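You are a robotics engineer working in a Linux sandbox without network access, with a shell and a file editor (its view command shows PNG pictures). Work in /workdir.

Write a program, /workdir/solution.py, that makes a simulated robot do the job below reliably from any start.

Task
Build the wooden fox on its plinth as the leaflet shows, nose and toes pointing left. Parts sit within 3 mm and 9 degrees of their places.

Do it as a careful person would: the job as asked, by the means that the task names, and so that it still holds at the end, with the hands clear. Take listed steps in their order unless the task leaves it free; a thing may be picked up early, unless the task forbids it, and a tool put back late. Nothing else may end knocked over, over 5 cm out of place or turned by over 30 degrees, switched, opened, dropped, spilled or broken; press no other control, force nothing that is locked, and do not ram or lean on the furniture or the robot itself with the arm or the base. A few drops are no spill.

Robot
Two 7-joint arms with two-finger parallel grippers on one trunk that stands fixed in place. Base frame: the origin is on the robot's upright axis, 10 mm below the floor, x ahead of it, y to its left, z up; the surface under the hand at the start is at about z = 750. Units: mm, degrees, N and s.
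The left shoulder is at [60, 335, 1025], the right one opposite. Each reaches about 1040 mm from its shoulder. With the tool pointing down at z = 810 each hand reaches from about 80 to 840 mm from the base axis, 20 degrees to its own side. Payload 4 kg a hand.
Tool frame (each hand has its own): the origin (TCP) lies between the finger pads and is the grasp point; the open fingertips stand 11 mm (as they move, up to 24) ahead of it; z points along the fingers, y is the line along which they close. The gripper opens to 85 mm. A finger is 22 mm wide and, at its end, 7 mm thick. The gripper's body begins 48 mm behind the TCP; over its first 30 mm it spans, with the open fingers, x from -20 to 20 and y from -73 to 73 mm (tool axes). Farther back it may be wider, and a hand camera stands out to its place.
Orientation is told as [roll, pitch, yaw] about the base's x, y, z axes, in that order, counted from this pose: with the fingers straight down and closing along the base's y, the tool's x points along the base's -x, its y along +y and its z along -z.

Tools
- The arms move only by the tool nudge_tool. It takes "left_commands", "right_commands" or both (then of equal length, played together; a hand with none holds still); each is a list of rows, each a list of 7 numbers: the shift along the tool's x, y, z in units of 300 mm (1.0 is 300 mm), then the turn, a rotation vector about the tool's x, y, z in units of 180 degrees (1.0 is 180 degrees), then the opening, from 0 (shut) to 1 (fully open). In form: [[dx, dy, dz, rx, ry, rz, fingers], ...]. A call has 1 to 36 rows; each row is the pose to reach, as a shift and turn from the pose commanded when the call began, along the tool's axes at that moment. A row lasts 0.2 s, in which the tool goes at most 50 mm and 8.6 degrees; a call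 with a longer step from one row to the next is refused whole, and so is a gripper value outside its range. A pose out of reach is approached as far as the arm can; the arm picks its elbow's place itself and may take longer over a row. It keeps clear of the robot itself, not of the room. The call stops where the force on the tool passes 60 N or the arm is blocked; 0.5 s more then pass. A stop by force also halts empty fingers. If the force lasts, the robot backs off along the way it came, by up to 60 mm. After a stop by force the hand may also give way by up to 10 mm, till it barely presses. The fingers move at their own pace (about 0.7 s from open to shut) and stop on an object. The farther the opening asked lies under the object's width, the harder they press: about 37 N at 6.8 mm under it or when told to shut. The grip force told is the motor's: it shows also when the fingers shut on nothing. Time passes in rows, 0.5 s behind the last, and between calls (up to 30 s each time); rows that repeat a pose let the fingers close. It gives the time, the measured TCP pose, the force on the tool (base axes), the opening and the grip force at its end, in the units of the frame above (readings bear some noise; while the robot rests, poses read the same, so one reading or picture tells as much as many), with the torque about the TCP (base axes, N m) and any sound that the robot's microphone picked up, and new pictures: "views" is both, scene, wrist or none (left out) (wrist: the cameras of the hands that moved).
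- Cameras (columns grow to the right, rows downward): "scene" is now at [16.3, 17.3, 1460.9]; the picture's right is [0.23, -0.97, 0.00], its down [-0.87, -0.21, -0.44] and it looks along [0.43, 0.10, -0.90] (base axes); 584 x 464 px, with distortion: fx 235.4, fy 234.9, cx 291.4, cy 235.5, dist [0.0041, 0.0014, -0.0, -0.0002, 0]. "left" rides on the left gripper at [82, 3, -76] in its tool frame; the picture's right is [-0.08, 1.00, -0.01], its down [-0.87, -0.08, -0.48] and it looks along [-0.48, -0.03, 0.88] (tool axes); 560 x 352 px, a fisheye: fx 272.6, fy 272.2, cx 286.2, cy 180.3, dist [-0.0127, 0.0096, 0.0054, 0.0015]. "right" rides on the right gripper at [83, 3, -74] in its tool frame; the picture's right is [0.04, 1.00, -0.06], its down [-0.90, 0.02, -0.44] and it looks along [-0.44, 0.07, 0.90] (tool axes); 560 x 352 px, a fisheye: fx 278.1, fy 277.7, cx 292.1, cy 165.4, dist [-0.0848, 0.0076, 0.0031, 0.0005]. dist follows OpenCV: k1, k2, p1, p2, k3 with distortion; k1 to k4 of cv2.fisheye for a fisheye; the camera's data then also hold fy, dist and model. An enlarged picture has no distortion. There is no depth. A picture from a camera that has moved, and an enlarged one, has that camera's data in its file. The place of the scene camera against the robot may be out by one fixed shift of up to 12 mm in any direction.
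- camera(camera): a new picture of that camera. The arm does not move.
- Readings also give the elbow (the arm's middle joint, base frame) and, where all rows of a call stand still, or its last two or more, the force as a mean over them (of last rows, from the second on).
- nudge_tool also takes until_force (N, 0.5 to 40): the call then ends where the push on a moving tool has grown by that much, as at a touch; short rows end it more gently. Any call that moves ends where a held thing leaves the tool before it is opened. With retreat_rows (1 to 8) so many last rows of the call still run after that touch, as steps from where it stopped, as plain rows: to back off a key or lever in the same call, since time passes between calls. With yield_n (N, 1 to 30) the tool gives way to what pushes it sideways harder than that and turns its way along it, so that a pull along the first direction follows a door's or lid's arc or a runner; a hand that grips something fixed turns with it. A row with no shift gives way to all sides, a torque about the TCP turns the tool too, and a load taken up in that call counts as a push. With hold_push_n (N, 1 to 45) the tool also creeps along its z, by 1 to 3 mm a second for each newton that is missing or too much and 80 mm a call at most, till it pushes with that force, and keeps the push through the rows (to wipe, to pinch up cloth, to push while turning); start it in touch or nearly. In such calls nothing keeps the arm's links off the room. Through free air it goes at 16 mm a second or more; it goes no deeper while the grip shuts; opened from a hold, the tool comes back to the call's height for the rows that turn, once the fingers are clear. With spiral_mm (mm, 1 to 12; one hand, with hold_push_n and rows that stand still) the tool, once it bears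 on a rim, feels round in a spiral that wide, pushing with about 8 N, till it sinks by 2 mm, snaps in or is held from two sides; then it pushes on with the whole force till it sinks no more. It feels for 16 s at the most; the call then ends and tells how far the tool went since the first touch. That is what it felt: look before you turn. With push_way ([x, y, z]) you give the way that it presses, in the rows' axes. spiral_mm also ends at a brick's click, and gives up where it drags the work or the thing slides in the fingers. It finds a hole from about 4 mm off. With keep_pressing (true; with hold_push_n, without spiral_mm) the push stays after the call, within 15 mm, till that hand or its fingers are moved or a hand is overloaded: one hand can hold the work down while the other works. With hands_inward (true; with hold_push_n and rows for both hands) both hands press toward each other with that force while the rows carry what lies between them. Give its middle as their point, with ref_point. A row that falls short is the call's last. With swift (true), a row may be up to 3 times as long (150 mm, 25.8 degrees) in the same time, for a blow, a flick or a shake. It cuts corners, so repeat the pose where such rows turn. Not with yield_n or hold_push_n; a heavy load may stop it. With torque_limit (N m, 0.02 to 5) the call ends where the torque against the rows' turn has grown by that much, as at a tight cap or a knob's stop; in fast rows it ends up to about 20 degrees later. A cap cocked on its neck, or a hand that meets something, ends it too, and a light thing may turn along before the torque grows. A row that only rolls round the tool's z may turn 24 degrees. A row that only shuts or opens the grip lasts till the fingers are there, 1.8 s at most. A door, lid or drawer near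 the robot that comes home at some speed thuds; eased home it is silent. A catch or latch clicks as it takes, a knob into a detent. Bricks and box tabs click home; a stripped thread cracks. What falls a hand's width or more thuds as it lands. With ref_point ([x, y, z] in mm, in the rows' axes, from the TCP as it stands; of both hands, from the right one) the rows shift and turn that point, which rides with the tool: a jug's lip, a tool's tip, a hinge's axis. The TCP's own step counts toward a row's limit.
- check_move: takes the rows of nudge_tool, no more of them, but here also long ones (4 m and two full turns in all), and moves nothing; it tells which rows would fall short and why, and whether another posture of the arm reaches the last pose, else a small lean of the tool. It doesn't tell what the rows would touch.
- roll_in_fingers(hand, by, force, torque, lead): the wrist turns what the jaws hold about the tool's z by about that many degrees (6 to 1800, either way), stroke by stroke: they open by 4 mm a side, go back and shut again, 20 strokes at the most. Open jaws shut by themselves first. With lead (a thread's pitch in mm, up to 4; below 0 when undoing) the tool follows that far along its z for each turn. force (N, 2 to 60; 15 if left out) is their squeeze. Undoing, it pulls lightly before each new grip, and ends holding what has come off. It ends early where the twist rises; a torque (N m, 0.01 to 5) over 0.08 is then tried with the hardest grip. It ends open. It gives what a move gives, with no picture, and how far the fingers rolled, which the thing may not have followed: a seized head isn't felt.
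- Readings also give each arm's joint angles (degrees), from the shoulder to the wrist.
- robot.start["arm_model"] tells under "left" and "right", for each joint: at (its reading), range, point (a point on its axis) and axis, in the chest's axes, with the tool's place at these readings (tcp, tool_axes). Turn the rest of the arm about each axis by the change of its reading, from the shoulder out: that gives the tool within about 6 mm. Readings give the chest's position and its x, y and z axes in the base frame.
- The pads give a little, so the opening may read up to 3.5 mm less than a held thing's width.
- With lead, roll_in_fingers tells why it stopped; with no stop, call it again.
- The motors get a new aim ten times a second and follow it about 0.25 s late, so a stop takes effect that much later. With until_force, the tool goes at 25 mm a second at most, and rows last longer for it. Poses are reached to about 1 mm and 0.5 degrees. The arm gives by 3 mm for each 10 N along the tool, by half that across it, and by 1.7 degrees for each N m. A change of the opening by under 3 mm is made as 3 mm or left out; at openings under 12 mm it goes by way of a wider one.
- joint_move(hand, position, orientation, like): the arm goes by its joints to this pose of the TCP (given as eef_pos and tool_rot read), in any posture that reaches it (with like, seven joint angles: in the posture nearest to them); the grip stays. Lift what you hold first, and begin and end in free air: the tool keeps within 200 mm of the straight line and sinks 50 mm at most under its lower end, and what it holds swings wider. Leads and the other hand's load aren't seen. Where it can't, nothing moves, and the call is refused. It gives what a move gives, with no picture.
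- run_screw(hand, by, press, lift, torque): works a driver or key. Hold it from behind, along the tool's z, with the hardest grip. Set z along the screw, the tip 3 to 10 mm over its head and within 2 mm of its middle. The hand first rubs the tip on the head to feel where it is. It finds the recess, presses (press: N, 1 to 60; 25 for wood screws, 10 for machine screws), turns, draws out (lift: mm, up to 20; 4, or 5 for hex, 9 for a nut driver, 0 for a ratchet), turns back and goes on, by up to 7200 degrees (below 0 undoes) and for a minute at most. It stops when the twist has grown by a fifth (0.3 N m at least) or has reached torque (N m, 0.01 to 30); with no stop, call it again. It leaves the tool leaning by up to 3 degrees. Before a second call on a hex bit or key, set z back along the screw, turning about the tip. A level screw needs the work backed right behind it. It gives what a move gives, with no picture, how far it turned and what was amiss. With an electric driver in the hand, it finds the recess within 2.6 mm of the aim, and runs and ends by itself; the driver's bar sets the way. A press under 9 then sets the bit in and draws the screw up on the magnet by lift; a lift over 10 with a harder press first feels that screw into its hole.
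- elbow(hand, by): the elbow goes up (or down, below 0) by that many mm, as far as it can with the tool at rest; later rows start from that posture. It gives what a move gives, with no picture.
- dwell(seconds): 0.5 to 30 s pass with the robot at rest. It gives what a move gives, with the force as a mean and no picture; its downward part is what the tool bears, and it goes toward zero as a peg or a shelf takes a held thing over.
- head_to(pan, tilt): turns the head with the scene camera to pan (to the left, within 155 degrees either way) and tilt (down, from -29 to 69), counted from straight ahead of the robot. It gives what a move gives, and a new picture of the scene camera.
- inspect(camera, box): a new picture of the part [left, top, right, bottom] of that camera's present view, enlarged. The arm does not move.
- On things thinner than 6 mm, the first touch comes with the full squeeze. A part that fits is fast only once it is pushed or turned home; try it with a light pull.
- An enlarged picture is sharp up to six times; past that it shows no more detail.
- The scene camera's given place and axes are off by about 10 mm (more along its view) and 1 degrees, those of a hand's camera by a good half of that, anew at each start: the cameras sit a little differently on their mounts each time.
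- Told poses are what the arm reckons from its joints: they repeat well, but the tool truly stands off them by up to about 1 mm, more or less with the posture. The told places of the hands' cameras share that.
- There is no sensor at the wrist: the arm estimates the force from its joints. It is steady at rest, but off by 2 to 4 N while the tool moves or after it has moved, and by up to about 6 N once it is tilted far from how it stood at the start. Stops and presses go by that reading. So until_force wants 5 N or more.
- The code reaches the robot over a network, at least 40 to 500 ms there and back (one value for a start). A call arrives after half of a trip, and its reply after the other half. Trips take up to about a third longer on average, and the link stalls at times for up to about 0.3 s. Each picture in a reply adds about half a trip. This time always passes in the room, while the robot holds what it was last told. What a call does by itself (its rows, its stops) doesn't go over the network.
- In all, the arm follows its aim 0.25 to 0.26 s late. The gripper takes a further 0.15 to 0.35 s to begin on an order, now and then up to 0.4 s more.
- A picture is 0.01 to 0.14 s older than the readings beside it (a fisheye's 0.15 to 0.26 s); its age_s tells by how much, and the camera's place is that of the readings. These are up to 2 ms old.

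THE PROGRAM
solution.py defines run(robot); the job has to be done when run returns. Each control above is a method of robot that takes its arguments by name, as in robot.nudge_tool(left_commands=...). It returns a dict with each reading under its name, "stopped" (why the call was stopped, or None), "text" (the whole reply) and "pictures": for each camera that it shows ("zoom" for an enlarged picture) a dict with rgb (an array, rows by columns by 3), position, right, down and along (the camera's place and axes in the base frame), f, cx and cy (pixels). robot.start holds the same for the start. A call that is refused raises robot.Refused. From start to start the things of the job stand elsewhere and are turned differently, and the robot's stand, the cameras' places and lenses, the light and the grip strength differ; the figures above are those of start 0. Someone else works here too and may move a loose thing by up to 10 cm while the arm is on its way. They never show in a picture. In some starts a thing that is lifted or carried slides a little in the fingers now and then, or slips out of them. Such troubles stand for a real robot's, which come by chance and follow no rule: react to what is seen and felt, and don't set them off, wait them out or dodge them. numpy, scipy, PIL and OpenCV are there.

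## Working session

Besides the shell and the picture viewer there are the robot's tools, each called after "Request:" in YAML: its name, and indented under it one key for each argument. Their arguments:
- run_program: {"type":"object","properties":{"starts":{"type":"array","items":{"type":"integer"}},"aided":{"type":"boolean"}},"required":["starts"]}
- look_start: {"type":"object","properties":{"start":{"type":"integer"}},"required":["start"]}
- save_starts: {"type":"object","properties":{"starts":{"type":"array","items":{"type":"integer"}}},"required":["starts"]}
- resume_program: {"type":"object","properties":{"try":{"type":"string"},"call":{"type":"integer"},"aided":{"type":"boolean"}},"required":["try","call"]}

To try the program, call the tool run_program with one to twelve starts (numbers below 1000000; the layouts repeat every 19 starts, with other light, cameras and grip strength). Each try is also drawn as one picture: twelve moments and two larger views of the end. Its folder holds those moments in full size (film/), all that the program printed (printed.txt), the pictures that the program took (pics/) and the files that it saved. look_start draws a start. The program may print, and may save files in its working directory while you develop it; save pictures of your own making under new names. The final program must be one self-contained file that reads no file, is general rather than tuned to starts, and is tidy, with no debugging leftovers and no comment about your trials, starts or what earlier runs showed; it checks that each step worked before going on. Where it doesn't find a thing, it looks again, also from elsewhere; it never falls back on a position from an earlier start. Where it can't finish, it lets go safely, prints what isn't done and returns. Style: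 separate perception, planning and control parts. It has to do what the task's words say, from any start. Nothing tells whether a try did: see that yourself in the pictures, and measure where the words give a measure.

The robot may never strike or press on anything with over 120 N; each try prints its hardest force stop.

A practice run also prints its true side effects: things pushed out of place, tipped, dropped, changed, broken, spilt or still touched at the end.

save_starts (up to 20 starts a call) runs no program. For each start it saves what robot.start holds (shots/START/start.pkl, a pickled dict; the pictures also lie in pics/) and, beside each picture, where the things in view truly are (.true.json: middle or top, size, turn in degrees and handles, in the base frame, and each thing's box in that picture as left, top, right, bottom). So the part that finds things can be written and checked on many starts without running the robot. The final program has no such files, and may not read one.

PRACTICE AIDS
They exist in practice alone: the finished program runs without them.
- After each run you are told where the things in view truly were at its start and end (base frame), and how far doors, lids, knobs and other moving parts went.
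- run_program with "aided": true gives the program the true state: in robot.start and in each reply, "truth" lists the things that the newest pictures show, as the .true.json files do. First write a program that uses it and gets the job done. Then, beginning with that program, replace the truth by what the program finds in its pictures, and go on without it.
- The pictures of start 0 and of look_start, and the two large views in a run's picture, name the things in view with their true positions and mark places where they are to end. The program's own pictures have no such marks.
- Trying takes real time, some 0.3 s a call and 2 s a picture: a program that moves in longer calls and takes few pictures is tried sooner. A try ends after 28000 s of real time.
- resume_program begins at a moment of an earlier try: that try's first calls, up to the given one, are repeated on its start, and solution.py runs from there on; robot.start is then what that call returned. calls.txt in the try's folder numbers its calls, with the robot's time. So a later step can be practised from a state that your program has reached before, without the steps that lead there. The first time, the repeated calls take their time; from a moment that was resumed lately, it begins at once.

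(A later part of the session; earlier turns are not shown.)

```bash
cd /workdir && cat src/23_detect.py src/30_kinematics.py src/40_control.py
```

```text
class Finder:
    """Explains the painted patches of one view by loose parts."""

    def __init__(self, view, shapes, bench, known, hints=()):
        self.view, self.shapes, self.bench = view, shapes, bench
        self.known, self.hints = [bench.plinth, *known], hints
        self.coarse = view.camera.name == "scene"
        self.pixel = view.pixel_size(view.on_plane(view.size / 2, bench.height))
        pixels = np.dstack(np.meshgrid(*map(np.arange, view.size)))
        places = view.on_plane(pixels, bench.height - bench.THICKNESS)
        off_table = bench.beyond_table(places) > -3
        slab, *tenons = bench.plinth.solids
        top = Solid(slab.corners[slab.corners[:, 2] > bench.plinth.centre[2]], slab.planes)
        on_plinth = cv2.erode(view.silhouette([top]), self._disc(2)) > 0
        self.blind = (off_table | self._covered(view.covers, 5) | self._covered(solids_of(known) + tenons, 2.5)
                      | (self._covered([slab], 2.5) & ~on_plinth))
        on_board = bench.beyond_board(places) < -12
        pale = self._covered(solids_of(hint for hint in hints if np.mean(hint.shape.face_paints == WHITE) > 0.6), 1)
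        self._mask_white_table((bench.beyond_board(places) > 0) & ~pale)
        if not self.coarse:
            orange, wood, blue = (view.paints[..., paint] for paint in (ORANGE, WOOD, BLUE))
            # A warm white looks like the table: it counts only on the board and where a white part was seen.
            warm_white = (on_board | pale) * wood * (1 - orange)
            # A well-lit black is no darker than a shadow on the board, but it is not blue.
            lit_black = (on_board & ~self._covered([slab], 2.5)) * (1 - blue - orange) * ramp(view.light, -0.35, -0.6)
            self.view = view.repainted(WHITE, warm_white).repainted(BLACK, lit_black)
        self.paints = self.view.paints[..., :WOOD].copy()
        if (on_plinth & ~self.blind).any():
            value = view.rgb.max(axis=2)
            light = value[on_plinth] / np.median(value[on_plinth & ~self.blind])
            self.paints[on_plinth, BLACK] *= ramp(light, 0.7, 0.5)
            self.paints[on_plinth, WHITE] *= ramp(light, 1.25, 1.45)

    def _disc(self, radius):
        return cv2.getStructuringElement(cv2.MORPH_ELLIPSE, (2 * int(round(radius / self.pixel)) + 1,) * 2)

    def _covered(self, solids, margin):
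        return cv2.dilate(self.view.silhouette(solids), self._disc(margin)) > 0

    def _mask_white_table(self, table):
        """A pale or overlit table passes for white. Of white patches on it that are too large for
        a part, the prevailing shade is left out."""
        white, shade = table & (self.view.paints[..., WHITE] > 0.3), warmth(self.view.smooth)
        for _ in range(4):
            patch = self._largest_patch(white & ~self.blind, 2500)
            if patch is not None:
                self.blind |= white & (abs(shade - np.median(shade[patch & ~self.blind])) < 0.035)

    def parts(self):
        found = []
        open_pixels = self.paints.sum(axis=2) > 0.5
        for _ in range(30):
            patch = self._largest_patch(open_pixels & ~self.blind)
            if patch is None:
                break
            thing = self._explain(patch)
            explained = self._covered(thing.solids, 1.5) if thing else np.zeros_like(patch)
            if (explained & patch).sum() * self.pixel ** 2 < 60:
                open_pixels &= ~patch
                continue
            found.append(thing)
            self.known.append(thing)
            self.blind |= explained
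        return found

    def _largest_patch(self, mask, least_area=100):
        mask = cv2.morphologyEx(mask.astype(np.uint8), cv2.MORPH_OPEN, self._disc(1.2))
        _, labels, stats, _ = cv2.connectedComponentsWithStats(cv2.morphologyEx(mask, cv2.MORPH_CLOSE, self._disc(2)))
        areas = stats[1:, cv2.CC_STAT_AREA] * self.pixel ** 2
        return labels == areas.argmax() + 1 if areas.max(initial=0) > least_area else None

    def _explain(self, patch):
        """The part that best explains the patch, or one of the parts that make it up."""
        pixels = np.argwhere(patch)[:, ::-1]
        stride = max(int(5 / self.pixel), int(np.sqrt(len(pixels) / 120)))
        amounts = self.paints[patch].sum(axis=0)
        amounts += (cv2.dilate(patch.astype(np.uint8), np.ones((int(24 / self.pixel),) * 2)) & self.blind).sum()

        def merit(thing):
            if thing is None:
                return 0
            share = (self._covered(thing.solids, 1) & patch).sum() / len(pixels)
            return thing.match + 0.3 * share + 0.04 * (thing.tilt < 25) - (share < 0.03)

        def best_of(guesses):
            fits = sorted(map(self._fit, guesses), key=merit, reverse=True)[:3]
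            settled = [self._settled(thing) for thing in fits if thing.match > 0.3]
            return max([best, *filter(self._may_rest, settled)], key=merit)

        hints = [hint for hint in self.hints if (self.view.silhouette(hint.solids) & patch).any()]
        middle, scattered, best = pixels.mean(axis=0)[None], pixels[(pixels % stride == 0).all(axis=1)], None
        for spots, most, guesses in ((middle, 7, hints), (scattered, 14, [])):
            spots = spots[self.view.inside(spots, 14 / self.pixel)]
            best = best_of(guesses + (self._proposals(spots, amounts, most) if len(spots) else []))
            best = best and best_of(self._look_alikes(best))
            if best and best.match > GOOD_MATCH:
                break
        return best if best and best.match > LEAST_MATCH - 0.05 * self.coarse and best.seen > 0.5 else None

    @staticmethod
    def _look_alikes(thing):
        """The part turned by quarters where it lies, and rolled over too if it is not upright."""
        axis = X if thing.tilt > 160 else Z
        rolls = [(0, 90), (0, 270), *product((0, 90, 180, 270), [180])] * int(thing.tilt > 35)
        return [Thing(thing.shape, pose(turn(Z, yaw) @ thing.pose[:3, :3] @ turn(axis, roll), thing.centre)
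                      @ shift(-thing.shape.centre)) for yaw, roll in [(0, 0), (90, 0), (180, 0), (270, 0), *rolls]]

    def _settled(self, thing):
        """The part resting flat on the ground, unless the picture speaks against that."""
        def at_height(rotation, ground):
            height = ground - ((thing.shape.corners - thing.shape.centre) @ rotation[2]).min()
            centre = self.view.on_plane(self.view.project(thing.centre), height)
            return pose(rotation, centre) @ shift(-thing.shape.centre)

        rotation = thing.pose[:3, :3]
        level = turn_between(rotation @ thing.rest[2], Z) @ rotation
        grounds = {self.bench.ground(thing.centre, margin) for margin in (-6, 6)}
        guesses = [Thing(thing.shape, at_height(level, ground)) for ground in grounds]
        flat = max((fit(self.view, guess.unsure((1.5, 1.5, 0.4), (0.15, 0.15, 3)), self.known) for guess in guesses),
                   key=lambda fitted: fitted.match)
        if flat.match > thing.match - (0.15 if self.coarse else 0.05):
            return flat
        if self.coarse:
            thing.pose = at_height(rotation, self.bench.ground(thing.centre))
        return thing

    def _may_rest(self, thing):
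        """Whether the part is low enough to lie on the bench or another part, or is over the plinth."""
        bench = self.bench
        return thing.corners[:, 2].min() < bench.height + 40 or bench.ground(thing.centre, 20) > bench.height + 1

    def _fit(self, guess):
        at_edge = abs(self.bench.beyond_board(guess.centre)) < guess.shape.radius
        guess = guess.unsure(3, 8) if at_edge else guess.unsure((2.5, 2.5, 1.5), (4, 4, 8))
        return fit(self.view, guess, self.known)

    def _turns(self, shape, at_edge):
        """The ways in which the shape may lie; over the board's edge it may also lean."""
        yaws = Rotation.from_rotvec(np.outer(np.arange(0, 360, 12), Z), degrees=True).as_matrix()
        turns = [yaws @ rest for rest in shape.rests]
        if at_edge:
            turns += [turn(axis, lean) @ yaws for axis in self.bench.frame[:3, :2].T for lean in (-14, 14)]
        return np.vstack(turns)

    def _proposals(self, spots, amounts, most):
        """Rough poses, centred on the spots, whose painted surface covers most of the like paint."""
        view, ranked = self.view, []
        evidence = np.where(self.blind[..., None], 0, 2 * self.paints - 1)
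        evidence = cv2.GaussianBlur(evidence, (0, 0), 1.2 / self.pixel)
        places = view.on_plane(spots, self.bench.height + 12)
        place = places.mean(axis=0)
        to_pixels = view.project(place + np.eye(3)) - view.project(place)
        sight = unit(view.eye - place)
        magnification = norm(np.cross(*to_pixels.T))
        for shape in self.shapes:
            turns = self._turns(shape, abs(self.bench.beyond_board(places)).min() < shape.radius)
            painted = np.flatnonzero(shape.face_paints[:200] < WOOD)
            paints = shape.face_paints[painted]
            weights = np.maximum(sight @ turns @ shape.face_normals[painted].T, 0) * shape.area / 200 * magnification
            likely = (weights @ np.eye(WOOD)[paints] < 1.5 * amounts + 250 * magnification).all(axis=1)
            turns, weights = turns[likely], weights[likely]
            offsets = (shape.face_points[painted] - shape.centre) @ (turns.transpose(0, 2, 1) @ to_pixels)
            middles = np.einsum("ijk,ij->ik", offsets, weights) / weights.sum(axis=1)[:, None]
            offsets = (offsets - middles[:, None]).round().astype(np.int32)
            scores = np.zeros((len(turns), len(spots)))
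            for k, (column, row) in enumerate(spots.round().astype(np.int32)):
                rows = (offsets[..., 1] + row).clip(0, view.size[1] - 1)
                columns = (offsets[..., 0] + column).clip(0, view.size[0] - 1)
                scores[:, k] = (evidence[rows, columns, paints] * weights).sum(axis=1)
            best = scores.max(axis=1) * np.where(turns[:, 2, 2] > 0.9, 1.15, 1)
            ranked += [(best[k] / magnification, shape, turns[k], spots[scores[k].argmax()] - middles[k])
                       for k in np.argsort(-best)[:5 * most]]

        chosen = []
        for score, shape, rotation, pixel in sorted(ranked, key=lambda entry: -entry[0]):
            above_ground = -((shape.corners - shape.centre) @ rotation[2]).min()
            ground = self.bench.ground(view.on_plane(pixel, self.bench.height + above_ground))
            thing = Thing(shape, pose(rotation, view.on_plane(pixel, ground + above_ground)) @ shift(-shape.centre))
            alike = [gap(other.pose, thing.pose)[1] for other in chosen if other.shape is shape]
            if score > 30 and len(chosen) < most and len(alike) < most / 2 and min(alike, default=180) > 25:
                chosen.append(thing)
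        return chosen


# ======================================================================================
# Planning
# ======================================================================================

class Kinematics:
    """An arm as shoulder, elbow and wrist, with the elbow held as high as it goes."""

    def __init__(self, start, side):
        model = start["arm_model"][side]
        chest = pose(np.array(start["chest axes"]).T, start["chest position"])
        self.shoulder, elbow, wrist = apply(chest, model["point"])[1::2]
        self.upper = norm(elbow - self.shoulder)
        self.fore = norm(wrist - elbow)
        self.hand = norm(apply(chest, model["tcp"]) - wrist)
        self.span = self.upper + self.fore - 4
        hinge = np.array(model["tool_axes"]) @ model["axis"][5]
        self.roll_sign = np.sign(np.dot(model["tool_axes"][2], model["axis"][6]))
        self.roll_zero = self.roll_sign * model["at"][6] + np.degrees(np.arctan2(hinge[1], hinge[0]))

    def wrist(self, tool):
        return tool[:3, 3] - self.hand * tool[:3, 2]

    def stretch(self, tool):
        return norm(self.wrist(tool) - self.shoulder)

    def elbow(self, tool):
        line = unit(self.wrist(tool) - self.shoulder)
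        length = np.clip(self.stretch(tool), 150, self.span)
        along = (self.upper ** 2 - self.fore ** 2 + length ** 2) / (2 * length)
        rise = np.sqrt(self.upper ** 2 - along ** 2)
        return self.shoulder + along * line + rise * unit(Z - line[2] * line)

    def wrist_angles(self, tool):
        """The last three joints: twist of the forearm, bend of the wrist, roll of the hand."""
        elbow = self.elbow(tool)
        forearm = unit(self.wrist(tool) - elbow)
        hinge = np.cross(forearm, tool[:3, 2])
        roll = self.roll_zero - np.degrees(np.arctan2(hinge @ tool[:3, 1], hinge @ tool[:3, 0]))
        return (angle_between(hinge, np.cross(elbow - self.shoulder, forearm)),
                angle_between(forearm, tool[:3, 2]), (roll + 180) % 360 - 180)

    def reaches(self, tool):
        """Whether the arm gets there within its joints' ranges, clear of the trunk and the other arm."""
        twisted, bend, roll = self.wrist_angles(tool)
        ahead, aside, _ = self.wrist(tool)
        return (270 < self.stretch(tool) < self.span and twisted < 92 and 30 < bend < 114 and abs(roll) < 168
                and ahead > 170 and aside * np.sign(self.shoulder[1]) > -185)

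    def eased(self, tool, pivot=None):
        """The pose leaned about the pivot, or else its TCP, just enough to come within reach."""
        pivot = tool[:3, 3] if pivot is None else pivot
        axis = np.cross(pivot - self.shoulder, Z) * (1 if self.stretch(tool) > 400 else -1)
        for lean in range(0, 41, 2):
            leaned = pose(turn(axis, lean), pivot) @ shift(-pivot) @ tool
            if 265 < self.stretch(leaned) < self.span and self.wrist_angles(leaned)[1] < 114:
                return leaned
        return tool

    def rolled(self, tool, roll):
        """The pose turned about its z so that the last joint reads the given angle."""
        return tool @ pose(turn(Z, roll - self.wrist_angles(tool)[2]))

    def above(self, point, roll):
        """The rotation of a hand that points down at the point with this angle of its last joint."""
        return self.rolled(pose(FINGERS_DOWN, point + 150 * Z), roll)[:3, :3]

    def aside(self, work):
        """Where the hand waits: before its shoulder, or farther out if the work lies to its side."""
        return self.shoulder + [410, work[1] if work[1] * self.shoulder[1] > 0 else 0, 55]

    def sweep(self, start, goal, start_roll):
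        """Poses along the line from start to goal that turn the way the last joint allows.
        A wide swing of the hand goes by way of pointing down, where the wrist is well bent."""
        first, last = self.wrist_angles(start)[2], self.wrist_angles(goal)[2]
        first += 360 * round((start_roll - first) / 360)
        before, after = start[:3, 2], goal[:3, 2]
        midway = -Z if angle_between(before, after) > 40 else unit(before + after)
        lean = 2 * max(angle_between(before, midway), angle_between(after, midway))
        count = int(max(gap(start, goal)[0] / 42, lean / 6, abs(last - first) / 15)) + 1
        path = []
        for share in np.arange(1, count + 1) / count:
            pointing = midway + ramp(share, 0.5, 0) * (before - midway) + ramp(share, 0.5, 1) * (after - midway)
            tool = pose(turn_between(before, pointing) @ start[:3, :3], (start + share * (goal - start))[:3, 3])
            path.append(self.rolled(self.eased(tool), first + share * (last - first)))
        return path

# ======================================================================================
# Control
# ======================================================================================

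class Rig:
    """The link to the robot; it keeps the newest readings."""

    def __init__(self, robot):
        self.robot = robot
        self.readings = robot.start

    def call(self, control, **arguments):
        try:
            reply = getattr(self.robot, control)(**arguments)
        except self.robot.Refused as refusal:
            raise Trouble(f"{control} was refused: {refusal}") from refusal
        if "left_eef_pos" in reply:
            self.readings = reply
        return reply

    def picture(self, camera):
        return self.call("camera", camera=camera)["pictures"][camera]

    def zoom(self, camera, frame, points, covers=()):
        """An enlarged view of the points by the camera that now stands at this frame."""
        box = camera.box_around(apply(inv(frame), points))
        if box is None:
            raise Trouble(f"the {camera.name} camera does not face the place")
        return View(self.call("inspect", camera=camera.name, box=box)["pictures"]["zoom"], camera, covers)


class Arm:
    def __init__(self, rig, side):
        self.rig, self.side = rig, side
        self.kinematics = Kinematics(rig.robot.start, side)
        self.camera = Camera(side, rig.picture(side))
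        self.told_mount = inv(self.tool) @ told_frame(self.camera.lens)
        self.opening = min(self.width, 85)
        self.aim, self.free_moves = self.tool, 1
        self.held = self.grasp = None
        self.home = self.kinematics.aside(np.zeros(3))

    def reading(self, name):
        return self.rig.readings[f"{self.side}_{name}"]

    @property
    def tool(self):
        rotation = Rotation.from_euler("xyz", self.reading("tool_rot"), degrees=True)
        return pose(rotation.as_matrix() @ FINGERS_DOWN, self.reading("eef_pos"))

    @property
    def width(self):
        return self.reading("width")

    @property
    def force(self):
        return norm(self.reading("ft_force"))

    @property
    def roll(self):
        return self.kinematics.roll_sign * self.reading("joint angles")[6]

    @property
    def wound_up(self):
        """Whether shoulder or wrist stand the other way round, so that a joint soon meets its limit."""
        angles = self.reading("joint angles")
        return abs(angles[0]) > 100 or angles[5] < 0

    @property
    def parked(self):
        return norm(self.tool[:3, 3] - self.home) < 20 and not self.wound_up

    @property
    def mount(self):
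        return self.told_mount @ self.camera.correction

    @property
    def solids(self):
        return [solid.at(self.tool) for solid in hand_solids(round(self.width + 1))]

    @property
    def holding(self):
        return self.reading("gripper_force") > 4 and self.width > 6

    def lookout(self, point, distance, rotation, slant=12, aside=0):
        """A tool pose from which the hand's camera sees the point at these angles to the fingers."""
        sight = turn(Y, -slant) @ turn(X, aside) @ Z
        return self.kinematics.eased(pose(rotation, point - rotation @ (self.mount[:3, 3] + distance * sight)), point)

    def look(self, points):
        return self.rig.zoom(self.camera, self.tool @ self.mount, points, self.solids[:6])

    def follow(self, path, step=48, swing=8, rest=0, free=False, **options):
        """Goes through the poses in straight lines. Returns why it ended early, or None."""
        path = list(path)
        if swing > 8.5:
            options["swift"] = True
        while path:
            poses = [self.aim]
            while path and len(poses) <= 36 - rest:
                distance, angle = gap(poses[-1], path[0])
                count = int(max(distance / step, angle / swing)) + 1
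                poses.append(path.pop(0) if count == 1 else blend(poses[-1], path[0], 1 / count))
            rows = [[*(untwist(inv(self.aim) @ tool) / [300, 300, 300, 180, 180, 180]).tolist(), self.opening / 85]
                    for tool in poses[1:] + poses[-1:] * rest]
            reply = self.rig.call("nudge_tool", **{f"{self.side}_commands": rows}, **options)
            if reply["stopped"]:
                self.aim, self.free_moves = self.tool, 0
                return reply["stopped"]
            # Rows count from the commanded pose, which is not told: in free air it is the readings' mean.
            self.aim = poses[-1]
            if free and self.force < 9:
                distance, angle = gap(self.tool, self.aim)
                self.free_moves = self.free_moves + 1 if distance < 1.5 and angle < 1 else 1
                self.aim = blend(self.aim, self.tool, 1 / min(self.free_moves, 5))
        return None

    def go(self, path, tolerance=1.5, **options):
        """Goes through free air to the last of the poses."""
        stopped = self.follow(path, free=True, **options)
        if not stopped and self.force < 8 and gap(self.aim, path[-1])[0] > tolerance:
            stopped = self.follow(path[-1:], free=True, **options)
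        if stopped or gap(self.tool, path[-1])[0] > tolerance + 3.5:
            raise Trouble(f"the {self.side} arm did not get through: {stopped or 'it fell short'}")

    def cruise(self, path):
        """Goes a long way through free air. A turning hand swings the elbow aside, toward a wall
        maybe, so it goes in stages and raises the elbow between them."""
        def near(tool):
            return gap(self.aim, tool)[1] + angle_between(self.aim[:3, 2], tool[:3, 2]) < 50

        self.raise_elbow()
        while path:
            count = 1 + len(list(takewhile(near, path[1:])))
            stage, path = path[:count], path[count:]
            self.go(stage, tolerance=20 if path else 1.5, swing=20, rest=0 if path else 2)
            self.raise_elbow()

    def raise_elbow(self):
        elbow, best = self.reading("elbow"), self.kinematics.elbow(self.tool)
        outward = (elbow[1] - best[1]) * np.sign(self.kinematics.shoulder[1])
        if not -110 < outward < 35:
            self.rig.call("elbow", hand=self.side, by=200)

    def feel(self, goal, force):
        """Goes gently toward the goal till it is there or meets that much force."""
        self.follow([goal], step=4, until_force=force)

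    def probe(self, point):
        """The height at which the shut fingers touch the level surface near this point."""
        self.opening = 0
        tips = self.kinematics.rolled(pose(FINGERS_DOWN, point), np.clip(self.roll, -130, 130))
        above = self.kinematics.eased(shift((fingertip(0) + 25) * Z) @ tips, point + 25 * Z)
        self.go([self.kinematics.eased(shift(40 * Z) @ above), above])
        self.feel(shift(-50 * Z) @ above, 6)
        height = hand_corners(self.tool, 0)[:, 2].min()
        self.go([above, self.kinematics.eased(shift(40 * Z) @ above)])
        self.opening = 85
        if abs(height - point[2]) > 14:
            raise Trouble(f"the {self.side} hand felt no surface where it was seen")
        return height

    def push_home(self, tool):
        """Lowers what is held to this pose, and rocks it round if it catches. Tells whether it bears there."""
        def height():
            return self.tool[2, 3] - tool[2, 3]

        self.go([shift(above * Z) @ tool for above in (19, 12)], step=8, rest=1)
        aim = shift((tool - self.tool)[:3, 3].clip(-1, 1) * (0.7, 0.7, 0)) @ tool
        self.follow([shift(above * Z) @ aim for above in (10, -5)], step=4, until_force=22)
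        for radius in (0.7, 1.5):
            if 2 < height() < 10:
                self.follow([shift(offset) @ aim for offset in (*disc(-Z, radius), -5 * Z)], step=4.5)
        home = -3.5 < height() < 2
        if home:
            self.follow([shift(min(height() - 0.5, -1) * Z) @ aim])
        return home

    def set_fingers(self, opening):
        self.opening = float(np.clip(opening, 0, 85))
        self.follow([self.aim], rest=1)

    def park(self, route=None):
        """Takes the hand up to its own side, out of the way of the other arm and the scene camera.
        It goes straight there unless it is given a function that finds a route."""
        kinematics = self.kinematics
        home = kinematics.rolled(pose(FINGERS_DOWN, self.home), np.clip(self.roll, -130, 130))
        if not self.parked:
            with suppress(Trouble):
                self.cruise(route(self, home) if route else kinematics.sweep(self.tool, home, self.roll))
        if not self.parked:
            self.unwind(kinematics.rolled(home, 0))

    def unwind(self, tool):
        """Goes by the joints to the pose, with the elbow up and the wrist amid its range."""
        angles = Rotation.from_matrix(tool[:3, :3] @ FINGERS_DOWN).as_euler("xyz", degrees=True)
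        self.rig.call("joint_move", hand=self.side, position=tool[:3, 3].tolist(), orientation=angles.tolist(),
                      like=[0, 15, 0, 85, 0, 80, 0])
        self.aim, self.free_moves = self.tool, 0
```

```bash
cd /workdir && cat src/31_planner.py
```

```text
@dataclass(frozen=True)
class Step:
    """A part's place in the plinth's frame at nominal size, and the steps that it stands on."""
    name: str
    position: tuple
    supports: tuple = ()


def leaflet():
    """The steps in the leaflet's order. Of the two body blocks, which share a picture, the haunch
    comes first: alone on its legs the chest is close to tipping backward."""
    def on(supports, name, x, y=0):
        below = supports[0].position[2] + np.max(KIT[supports[0].name].corners, axis=0)[2]
        return Step(name, (x, y, below), tuple(supports))

    paws = [Step("paw", (x, y, np.max(PLINTH.corners, axis=0)[2])) for x in (0, 80) for y in (18, -18)]
    legs = [on([paw], "thigh" if paw.position[0] else "foreleg", *paw.position[:2]) for paw in paws]
    chest, haunch = on(legs[:2], "chest", 0), on(legs[2:], "haunch", 80)
    back = on([chest, haunch], "back", 42)
    neck = on([chest], "neck", -10)
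    head = on([neck], "head", -14)
    ears = [on([head], "ear", -15, y) for y in (13, -13)]
    tail = on([haunch], "tail", 90)
    return [*paws, *legs, haunch, chest, back, neck, head, *ears, tail, on([tail], "tip", 100)]


def distinct(things):
    """The things without those that lie where an earlier one does."""
    def apart(a, b):
        return a.solids[0].distance(b.centre) > 3 and b.solids[0].distance(a.centre) > 3

    kept = []
    for thing in things:
        if all(apart(thing, other) for other in kept):
            kept.append(thing)
    return kept


class World:
    """What is known of the work: the bench, the parts that are built in and the loose ones."""

    def __init__(self, bench):
        self.bench = bench
        self.scale = bench.plinth.shape.scale
        self.shapes = {name: Shape(name, design, self.scale) for name, design in KIT.items()}
        self.built, self.loose = {}, []

    @property
    def fixed(self):
        return [self.bench.plinth, *self.built.values()]

    def others(self, *things):
        return [other for other in self.fixed + self.loose if other not in things]

    def drawn(self, step):
        """The step's part where the leaflet has it."""
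        return Thing(self.shapes[step.name], self.bench.plinth.pose @ shift(np.array(step.position) * self.scale))

    def follow(self, view, guesses, covers=()):
        """Looks whether the plinth has slid, with all that is built on it, and takes that in."""
        before = self.bench.plinth
        seen = sight_fox(view, assembly(before, self.built.values()), guesses, [*covers, *self.loose]) or before
        yaw = untwist(inv(before.pose) @ seen.pose)[5]
        if norm((seen.centre - before.centre)[:2]) > 2.2 or abs(yaw) > 1.2:
            slide = pose(turn(Z, yaw), [*seen.centre[:2], before.centre[2]]) @ shift(-before.centre)
            self.bench.plinth = before.moved(slide)
            self.built = {step: thing.moved(slide) for step, thing in self.built.items()}

    def note(self, found):
        """Takes newly seen loose parts in, in place of those that were thought to lie there."""
        self.loose = distinct(found + self.loose)

    def forget(self, thing):
        self.loose = [other for other in self.loose if other is not thing]

    def tops(self):
        return [step for step in self.built if not any(step in other.supports for other in self.built)]

    def supports(self, step):
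        return [self.built[below] for below in step.supports] or [self.bench.plinth]

    def seat(self, step, supports):
        """Where the step's part comes to sit on its supports as they were seen."""
        def tenon(thing):
            middles = [solid.corners.mean(axis=0) for solid in thing.solids[1:]]
            return min(middles, key=lambda middle: norm(middle - drawn[:3, 3]))

        drawn = self.drawn(step).pose
        ideal = [self.drawn(below) for below in step.supports] or [self.bench.plinth]
        return shift(np.mean([tenon(seen) - tenon(planned) for seen, planned in zip(supports, ideal)], axis=0)) @ drawn

    def in_place(self, thing, step):
        seat = self.seat(step, self.supports(step))
        misses = [gap(thing.pose @ pose(turn(Z, yaw)), seat) for yaw in {0, 180 * thing.shape.reversible}]
        return thing.shape.name == step.name and any(distance < 2.5 and angle < 4.5 for distance, angle in misses)

    def build_in(self, thing, step):
        self.forget(thing)
        self.built[step] = thing

    def doubt(self, step):
        """Counts the step's part as loose, so that it gets looked at and set in again."""
        self.note([self.built.pop(step)])

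    def candidates(self, step):
        """The loose parts that can serve for the step; one that lies on the plinth has to go first."""
        things = [thing for thing in self.loose if thing.shape.name == step.name]
        return [thing for thing in things if self.bench.ground(thing.centre) > self.bench.height + 1] or things


@dataclass
class Grasp:
    """The tool's pose in the part's frame, the part's width there, and how good a hold it is."""
    tool: np.ndarray
    width: float
    merit: float
    flush: bool = False


@dataclass
class Plan:
    """Which arm takes which part how, and the free place for it unless it goes into the fox."""
    side: str
    thing: Thing
    grasp: Grasp
    opening: float
    place: np.ndarray = None


# Where the fingertips hold each upright part (x, z), and how far along x they may give way.
# The back and the tip narrow upward, so they are held flush with their bottom faces.
HOLDS = {"paw": (-1, 11, 5), "foreleg": (0, 15, 5), "thigh": (-1, 15, 7), "chest": (4, 3, 12),
         "haunch": (-4, 3, 12), "back": (0, 0, 10), "neck": (-3, 3, 4), "head": (0, 5, 4),
         "ear": (0, 1.5, 0), "tail": (6, 12, 4), "tip": (1, 0, 3)}


def building_grasps(shape):
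    """Grasps from above with which the part can be set into the fox, the best first."""
    x, z, leeway = np.array(HOLDS[shape.name]) * shape.scale
    lengthwise = shape.name == "ear"
    width = np.ptp(shape.corners[:, 0 if lengthwise else 1])
    grasps = []
    for yaw, aside, lean in product((0, 180), {0, -leeway, leeway}, (0, -10, 10, -20, 20)):
        rotation = turn(Z, yaw + 90 * lengthwise) @ turn(Y, lean) @ FINGERS_DOWN
        tips = pose(rotation, [x + aside, 0, z + 7 * np.sin(np.radians(abs(lean)))])
        grasps.append(Grasp(tips @ shift(-fingertip(width) * Z), width, -abs(lean) / 4 - 2 * bool(aside), z == 0))
    return sorted(grasps, key=lambda grasp: -grasp.merit)


def pinch(thing, tips):
    """The grasp that closing the fingers at this pose of their tips gives, or None if it won't hold."""
    points = apply(inv(tips) @ thing.pose, thing.shape.skin)
    beyond = np.max([abs(points[:, 0]) - 10, points[:, 2] + 1.5, -points[:, 2] - 36], axis=0)
    between, around = points[beyond < 0], points[beyond < 3]
    if len(between) < 30:
        return None
    low, high = between[:, 1].min(), between[:, 1].max()
    one, other = between[between[:, 1] < low + 0.4][:, ::2], between[between[:, 1] > high - 0.4][:, ::2]
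    skew = cdist(one, other).min() / (high - low)
    wedge = (np.ptp(around[:, 1]) - (high - low)) / 3
    if skew > 0.15 or wedge > 0.25 or not 12 < high - low < 78:
        return None
    spread = min(np.ptp(one, axis=0).max(), np.ptp(other, axis=0).max(), 12)
    overhang = norm(apply(inv(tips), thing.centre)[::2] - (one.mean(axis=0) + other.mean(axis=0)) / 2)
    tool = inv(thing.pose) @ tips @ shift([0, (low + high) / 2, -fingertip(high - low)])
    return Grasp(tool, high - low, spread / 3 - 25 * skew - 15 * wedge - overhang / 6)


def level_grasps(thing):
    """Grasps whose fingers close along a level line, however the part lies."""
    axis = thing.pose[:3, 0 if abs(thing.pose[2, 2]) > 0.8 else 2]
    heading = np.degrees(np.arctan2(axis[1], axis[0]))
    bottom = thing.corners[:, 2].min() + 1.5
    for quarter, askew, lean, aside, height in product(
            range(4), (0, -12, 12, 45), (0, -15, 15, -30, 30, 60), (0, -5, 5, -10, 10),
            {bottom, max(bottom, thing.centre[2] - 6)}):
        yaw = turn(Z, heading + 90 * quarter + askew)
        tips = np.r_[thing.centre[:2], height + 10 * np.sin(np.radians(abs(lean)))] + yaw[:, 0] * aside
        grasp = pinch(thing, pose(yaw @ turn(Y, lean) @ FINGERS_DOWN, tips))
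        if grasp:
            grasp.merit -= abs(aside) / 10 + abs(lean) / 60 + bool(askew)
            yield grasp


def moving_grasps(thing, poor=False):
    """Grasps for moving the part, the best first; the poor ones only on request.
    If it leans on something, there are also those that lean with it."""
    grasps = list(level_grasps(thing))
    if angle_between(thing.rest[2], thing.pose[2, :3]) > 3:
        grasps += level_grasps(Thing(thing.shape, pose(thing.rest)))
    grasps.sort(key=lambda grasp: -grasp.merit)
    return [grasp for grasp in grasps if poor or grasp.merit > grasps[0].merit - 6]


def on_ground(shape, rotation):
    """The pose of the shape, so turned, on level ground with its centre over the origin."""
    return pose(rotation, -((shape.corners - shape.centre) @ rotation[2]).min() * Z) @ shift(-shape.centre)


def sole(shape, rest):
    """The corners on which the resting shape stands, from its centre."""
    corners = (shape.corners - shape.centre) @ rest.T
    return corners[corners[:, 2] < corners[:, 2].min() + 0.3]


def steadiness(shape, rest):
    """By what angle the resting shape can lean before it tips."""
    corners = sole(shape, rest)
    return np.degrees(np.arctan(ConvexHull(corners[:, :2]).equations[:, 2].max() / corners[0, 2]))


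def clears_ground(place, grasp):
    """Whether the hand, holding a part at this pose, stays above level ground through the origin."""
    heights = hand_corners(place @ grasp.tool, grasp.width)[:, 2]
    return heights[:PAD_CORNERS].min() > (-0.5 if grasp.flush else 0.8) and heights[PAD_CORNERS:].min() > 3


def excess_lean(rest, grasp, steepest=66):
    """By how much the hand would have to lean more than it can to hold the part in the rest."""
    return max(angle_between(rest @ grasp.tool[:3, 2], -Z) - steepest, 0)


def laid_pose(shape, rest, grasp):
    """The part's pose over the origin in which this grasp can let it settle into the rest, or None."""
    excess, axis = excess_lean(rest, grasp), np.cross(rest @ grasp.tool[:3, 2], -Z)
    tipped = sole(shape, rest) @ turn(axis, min(1.7 * excess, excess + 14)).T @ unit(np.cross(axis, Z))
    if excess > 50 or (excess and not tipped.min() < 0 < tipped.max()):
        return None
    laid = on_ground(shape, turn(axis, excess) @ rest)
    return laid if clears_ground(laid, grasp) else None


@lru_cache(maxsize=None)
def ways_up(shape, top):
    """The grasps with which the shape can be stood up when it rests with this direction on top."""
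    lying = Thing(shape, on_ground(shape, turn_between(np.array(top), Z)))
    return [grasp for grasp in moving_grasps(lying)
            if clears_ground(lying.pose, grasp) and laid_pose(shape, shape.rests[0], grasp) is not None]


# By how much a held part may shift and turn unseen, in the tool's axes.
PLAY_IN_HAND = (0.4, 0.3, 0.5), (0.3, 0.8, 0.3)


def squeezed(thing, grasp):
    """The part, given in the tool's frame, as the closing fingers centre and square it."""
    planned = inv(grasp.tool)
    off = untwist(thing.pose @ grasp.tool) * [1, 0, 1, 0, 1, 0]
    return Thing(thing.shape, twist(off) @ planned).unsure(*PLAY_IN_HAND)


class Planner:
    MARGIN = 12

    def __init__(self, world, arms):
        self.world, self.bench, self.arms = world, world.bench, arms
        self.failed_grasps = []

    def clearance(self, tool, opening, things):
        """The least distance, up to 10, between the things and the hand on its way in to this pose."""
        solids, corners = hand_solids(round(opening)), hand_corners(tool, opening)
        above = corners[:, 2] - self.bench.ground(corners, 1)
        if (above[:PAD_CORNERS].min() < -2.5 or above[PAD_CORNERS:].min() < 2
                or gap(self.bench.drawn_in(tool, opening), tool)[0] > 1):
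            return -10
        near = [thing for thing in things if norm(thing.centre - tool[:3, 3]) < 250 + thing.shape.radius]
        if not near:
            return 10
        points = np.vstack([apply(inv(tool) @ thing.pose, thing.shape.skin[::2]) for thing in near])
        points = np.vstack([points, points + 25 * Z, points + 50 * Z])
        least = 10
        for solid in solids:
            close = ((points > solid.corners.min(axis=0) - 10) & (points < solid.corners.max(axis=0) + 10)).all(axis=1)
            least = solid.distance(points[close]).min(initial=least)
        return least

    def room(self, thing, grasp, others):
        """The free space round the open fingers at a grasp, and the opening that gives most.
        Each time that a like grasp has failed there, the space counts as less."""
        tool, best = thing.pose @ grasp.tool, (-np.inf, 0)
        for spare in (7, 4.5, 2.5):
            opening = min(grasp.width + 2 * spare, 85)
            if best[0] < spare:
                best = max(best, (min(self.clearance(tool, opening, others), spare), opening))
        failures = sum(gap(tool, failed)[0] < 15 and abs(tool[:3, 1] @ failed[:3, 1]) > 0.9
                       for failed in self.failed_grasps)
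        return best[0] - 3.2 * failures, best[1]

    def ways_in(self, step):
        """The arms and grasps with which the step's part can be set into its place."""
        drawn = self.world.drawn(step)
        return [(side, grasp) for grasp in building_grasps(drawn.shape) for side, arm in self.arms.items()
                if arm.reaches(drawn.pose @ grasp.tool) and arm.reaches(shift(14 * Z) @ drawn.pose @ grasp.tool)
                and self.clearance(shift(Z) @ drawn.pose @ grasp.tool, grasp.width + 5, self.world.fixed) > 0]

    def building(self, thing, step, others):
        """The best plan for taking the part straight to its place in the fox, or None."""
        if thing.tilt > 35:
            return None
        options = []
        for side, grasp in self.ways_in(step):
            arm = self.arms[side]
            if arm.reaches(thing.pose @ grasp.tool):
                room, opening = self.room(thing, grasp, others)
                strain = ramp(arm.stretch(self.world.drawn(step).pose @ grasp.tool), arm.span - 100, arm.span) ** 2
                merit = grasp.merit + min(room, 5) - 1.5 * strain - arm.stretch(thing.pose @ grasp.tool) / 500
                if room > 1.5:
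                    options.append((merit, Plan(side, thing, grasp, opening)))
        return max(options, key=lambda option: option[0])[1] if options else None

    def moving(self, thing, rests, takers, last_resort=False):
        """A plan for laying the part, in one of the rests, at a free place within the takers' reach.
        As a last resort it takes a poor hold, or one whose fingers brush a neighbour."""
        others, least_room = self.world.others(thing), -2 if last_resort else 1.5
        grasps = (building_grasps(thing.shape) if thing.tilt < 35 else []) + moving_grasps(thing, last_resort)
        best_spots, all_spots = self._free_spots(thing, takers, 50)[:10], self._free_spots(thing, takers, 20)

        def holds(rest):
            for grasp in sorted(grasps, key=lambda grasp: excess_lean(rest, grasp) // 15):
                tool, laid = thing.pose @ grasp.tool, laid_pose(thing.shape, rest, grasp)
                for side in sorted(self.arms, key=lambda side: side not in takers):
                    if laid is not None and self.arms[side].reaches(tool):
                        room, opening = self.room(thing, grasp, others)
                        if room > least_room and self.clearance(tool, opening, [thing]) > 1:
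                            yield Plan(side, thing, grasp, opening), laid

        for rest in rests:
            options = list(islice(holds(rest), 12))
            for most, spots, margin in ((12, best_spots, 6), (4, all_spots, 6), (4, all_spots, 2.5)):
                for plan, laid in options[:most]:
                    plan.place = self._free_place(plan, rest, laid, spots, margin)
                    if plan.place is not None:
                        return plan
        return None

    def _free_spots(self, thing, takers, spacing):
        """Roomy places on the board, so far apart, the best first."""
        half = self.bench.half - 45
        xs, ys = np.mgrid[-half[0]:half[0]:12, -half[1]:half[1]:12].reshape(2, -1)
        spots = apply(self.bench.frame, np.c_[xs, ys, 0 * xs])
        taken = np.vstack([apply(other.pose, other.shape.edge_points[::5]) for other in self.world.others(thing)])
        room = cdist(spots[:, :2], taken[:, :2]).min(axis=1) - thing.shape.radius
        handy = np.zeros(len(spots), bool)
        for side in takers:
            shoulder = self.arms[side].shoulder
            distance = norm((spots - shoulder)[:, :2], axis=1)
            handy |= (distance > 310) & (distance < 690) & (spots[:, 1] * np.sign(shoulder[1]) > -150)
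        merit = np.minimum(room, 60) - norm(spots - thing.centre, axis=1) / 30 - abs(spots[:, 1]) / 20
        chosen = []
        for k in np.argsort(-merit):
            if handy[k] and room[k] > 8 and all(norm(spots[k] - spot) > spacing for spot in chosen):
                chosen.append(spots[k])
        return chosen

    def _free_place(self, plan, rest, laid, spots, margin):
        """The laid pose at one of the spots that leaves the hand this margin, turned so that it is
        easy to reach and to take up again."""
        def effort(motion):
            twisted, bend, roll = arm.wrist_angles(motion @ tool)
            return twisted / 2 + abs(bend - 70) + abs(roll - first_roll) / 6 + max(abs(roll) - 120, 0)

        def leads_on(motion):
            settled = motion @ on_ground(shape, rest)
            return not onward or any(
                taker.reaches(settled @ grasp.tool) and self.clearance(settled @ grasp.tool, grasp.width, others) > 6
                for grasp in onward for taker in self.arms.values())

        shape, others = plan.thing.shape, self.world.others(plan.thing)
        arm, tool, opening = self.arms[plan.side], laid @ plan.grasp.tool, min(plan.grasp.width + 14, 85)
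        first_roll = arm.wrist_angles(plan.thing.pose @ plan.grasp.tool)[2]
        onward = ways_up(shape, tuple(rest[2])) if rest[2, 2] < 0.9 else []
        for spot in spots:
            motions = [pose(turn(Z, yaw), spot) for yaw in range(0, 360, 20)]
            for motion in sorted((motion for motion in motions if arm.reaches(motion @ tool)), key=effort):
                if self.clearance(motion @ tool, opening, others) > margin and leads_on(motion):
                    return motion @ laid
        return None

    def next_move(self, things, step):
        """What to do first to get one of these parts built in, the first one if possible."""
        plans = (plan for thing in things for plan in [self.building(thing, step, self.world.others(thing))] if plan)
        return next(plans, None) or next(filter(None, (self.preparing(thing, step) for thing in things)), None)

    def preparing(self, thing, step):
        """A plan that stands the part up, brings it within reach or into the open, or clears a neighbour away."""
        def useful_rests():
            yield upright
            yield from (rest for rest in lying if ways_up(thing.shape, tuple(rest[2])))

        upright, *lying = thing.shape.rests if thing.tilt > 35 else thing.shape.rests[:1]
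        lying.sort(key=lambda rest: -rest[2, 2] - min(steadiness(thing.shape, rest), 8))
        takers = {side for side, _ in self.ways_in(step)}
        plan = self.moving(thing, useful_rests(), takers)
        neighbours = sorted((other for other in self.world.loose if 0 < norm(other.centre - thing.centre) < 110),
                            key=lambda other: norm(other.centre - thing.centre) - other.shape.radius)
        for other in neighbours:
            plan = plan or self.moving(other, [other.rest], self.arms)
        return plan or self.moving(thing, [*useful_rests(), *lying], takers, last_resort=True)

    def headroom(self, tool, opening, load=None):
        """How far the hand and its load, a thing in the tool's frame, are above all that is near them."""
        circles = np.array([[*thing.centre[:2], thing.shape.radius + 22, thing.corners[:, 2].max()]
                            for thing in self.world.others()])
        least, top_of_unseen = np.inf, self.bench.height + 50 * self.world.scale
        for solid in hand_solids(round(opening)) + ([load] if load else []):
            corners = apply(tool, solid.corners)
            middle = corners[:, :2].mean(axis=0)
            near = norm(circles[:, :2] - middle, axis=1) < circles[:, 2] + norm(corners[:, :2] - middle, axis=1).max()
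            least = min(least, corners[:, 2].min() - circles[near, 3].max(initial=top_of_unseen))
        return least

    def raised(self, side, tool, opening, load=None):
        """The pose lifted till the hand and its load are above all that is near them."""
        return self.arms[side].eased(shift(max(self.MARGIN - self.headroom(tool, opening, load), 0) * Z) @ tool)

    def route(self, side, start, roll, goal, opening, load=None):
        """Poses that lead up, across no higher than the things on the bench need, and down to the goal."""
        arm = self.arms[side]
        path = line = [start] + [self.bench.drawn_in(tool, opening) for tool in arm.sweep(start, goal, roll)]
        for _ in range(2):
            grazing = [tool[2, 3] - self.headroom(tool, opening, load) for tool in path]
            needed = maximum_filter1d(grazing, 3) + self.MARGIN
            needed = np.minimum(np.maximum.accumulate(needed), np.maximum.accumulate(needed[::-1])[::-1])
            path = [arm.eased(shift(max(height - tool[2, 3], 0) * Z) @ tool) for tool, height in zip(line, needed)]
        return [path[0], *path, path[-1], arm.eased(goal)]
```

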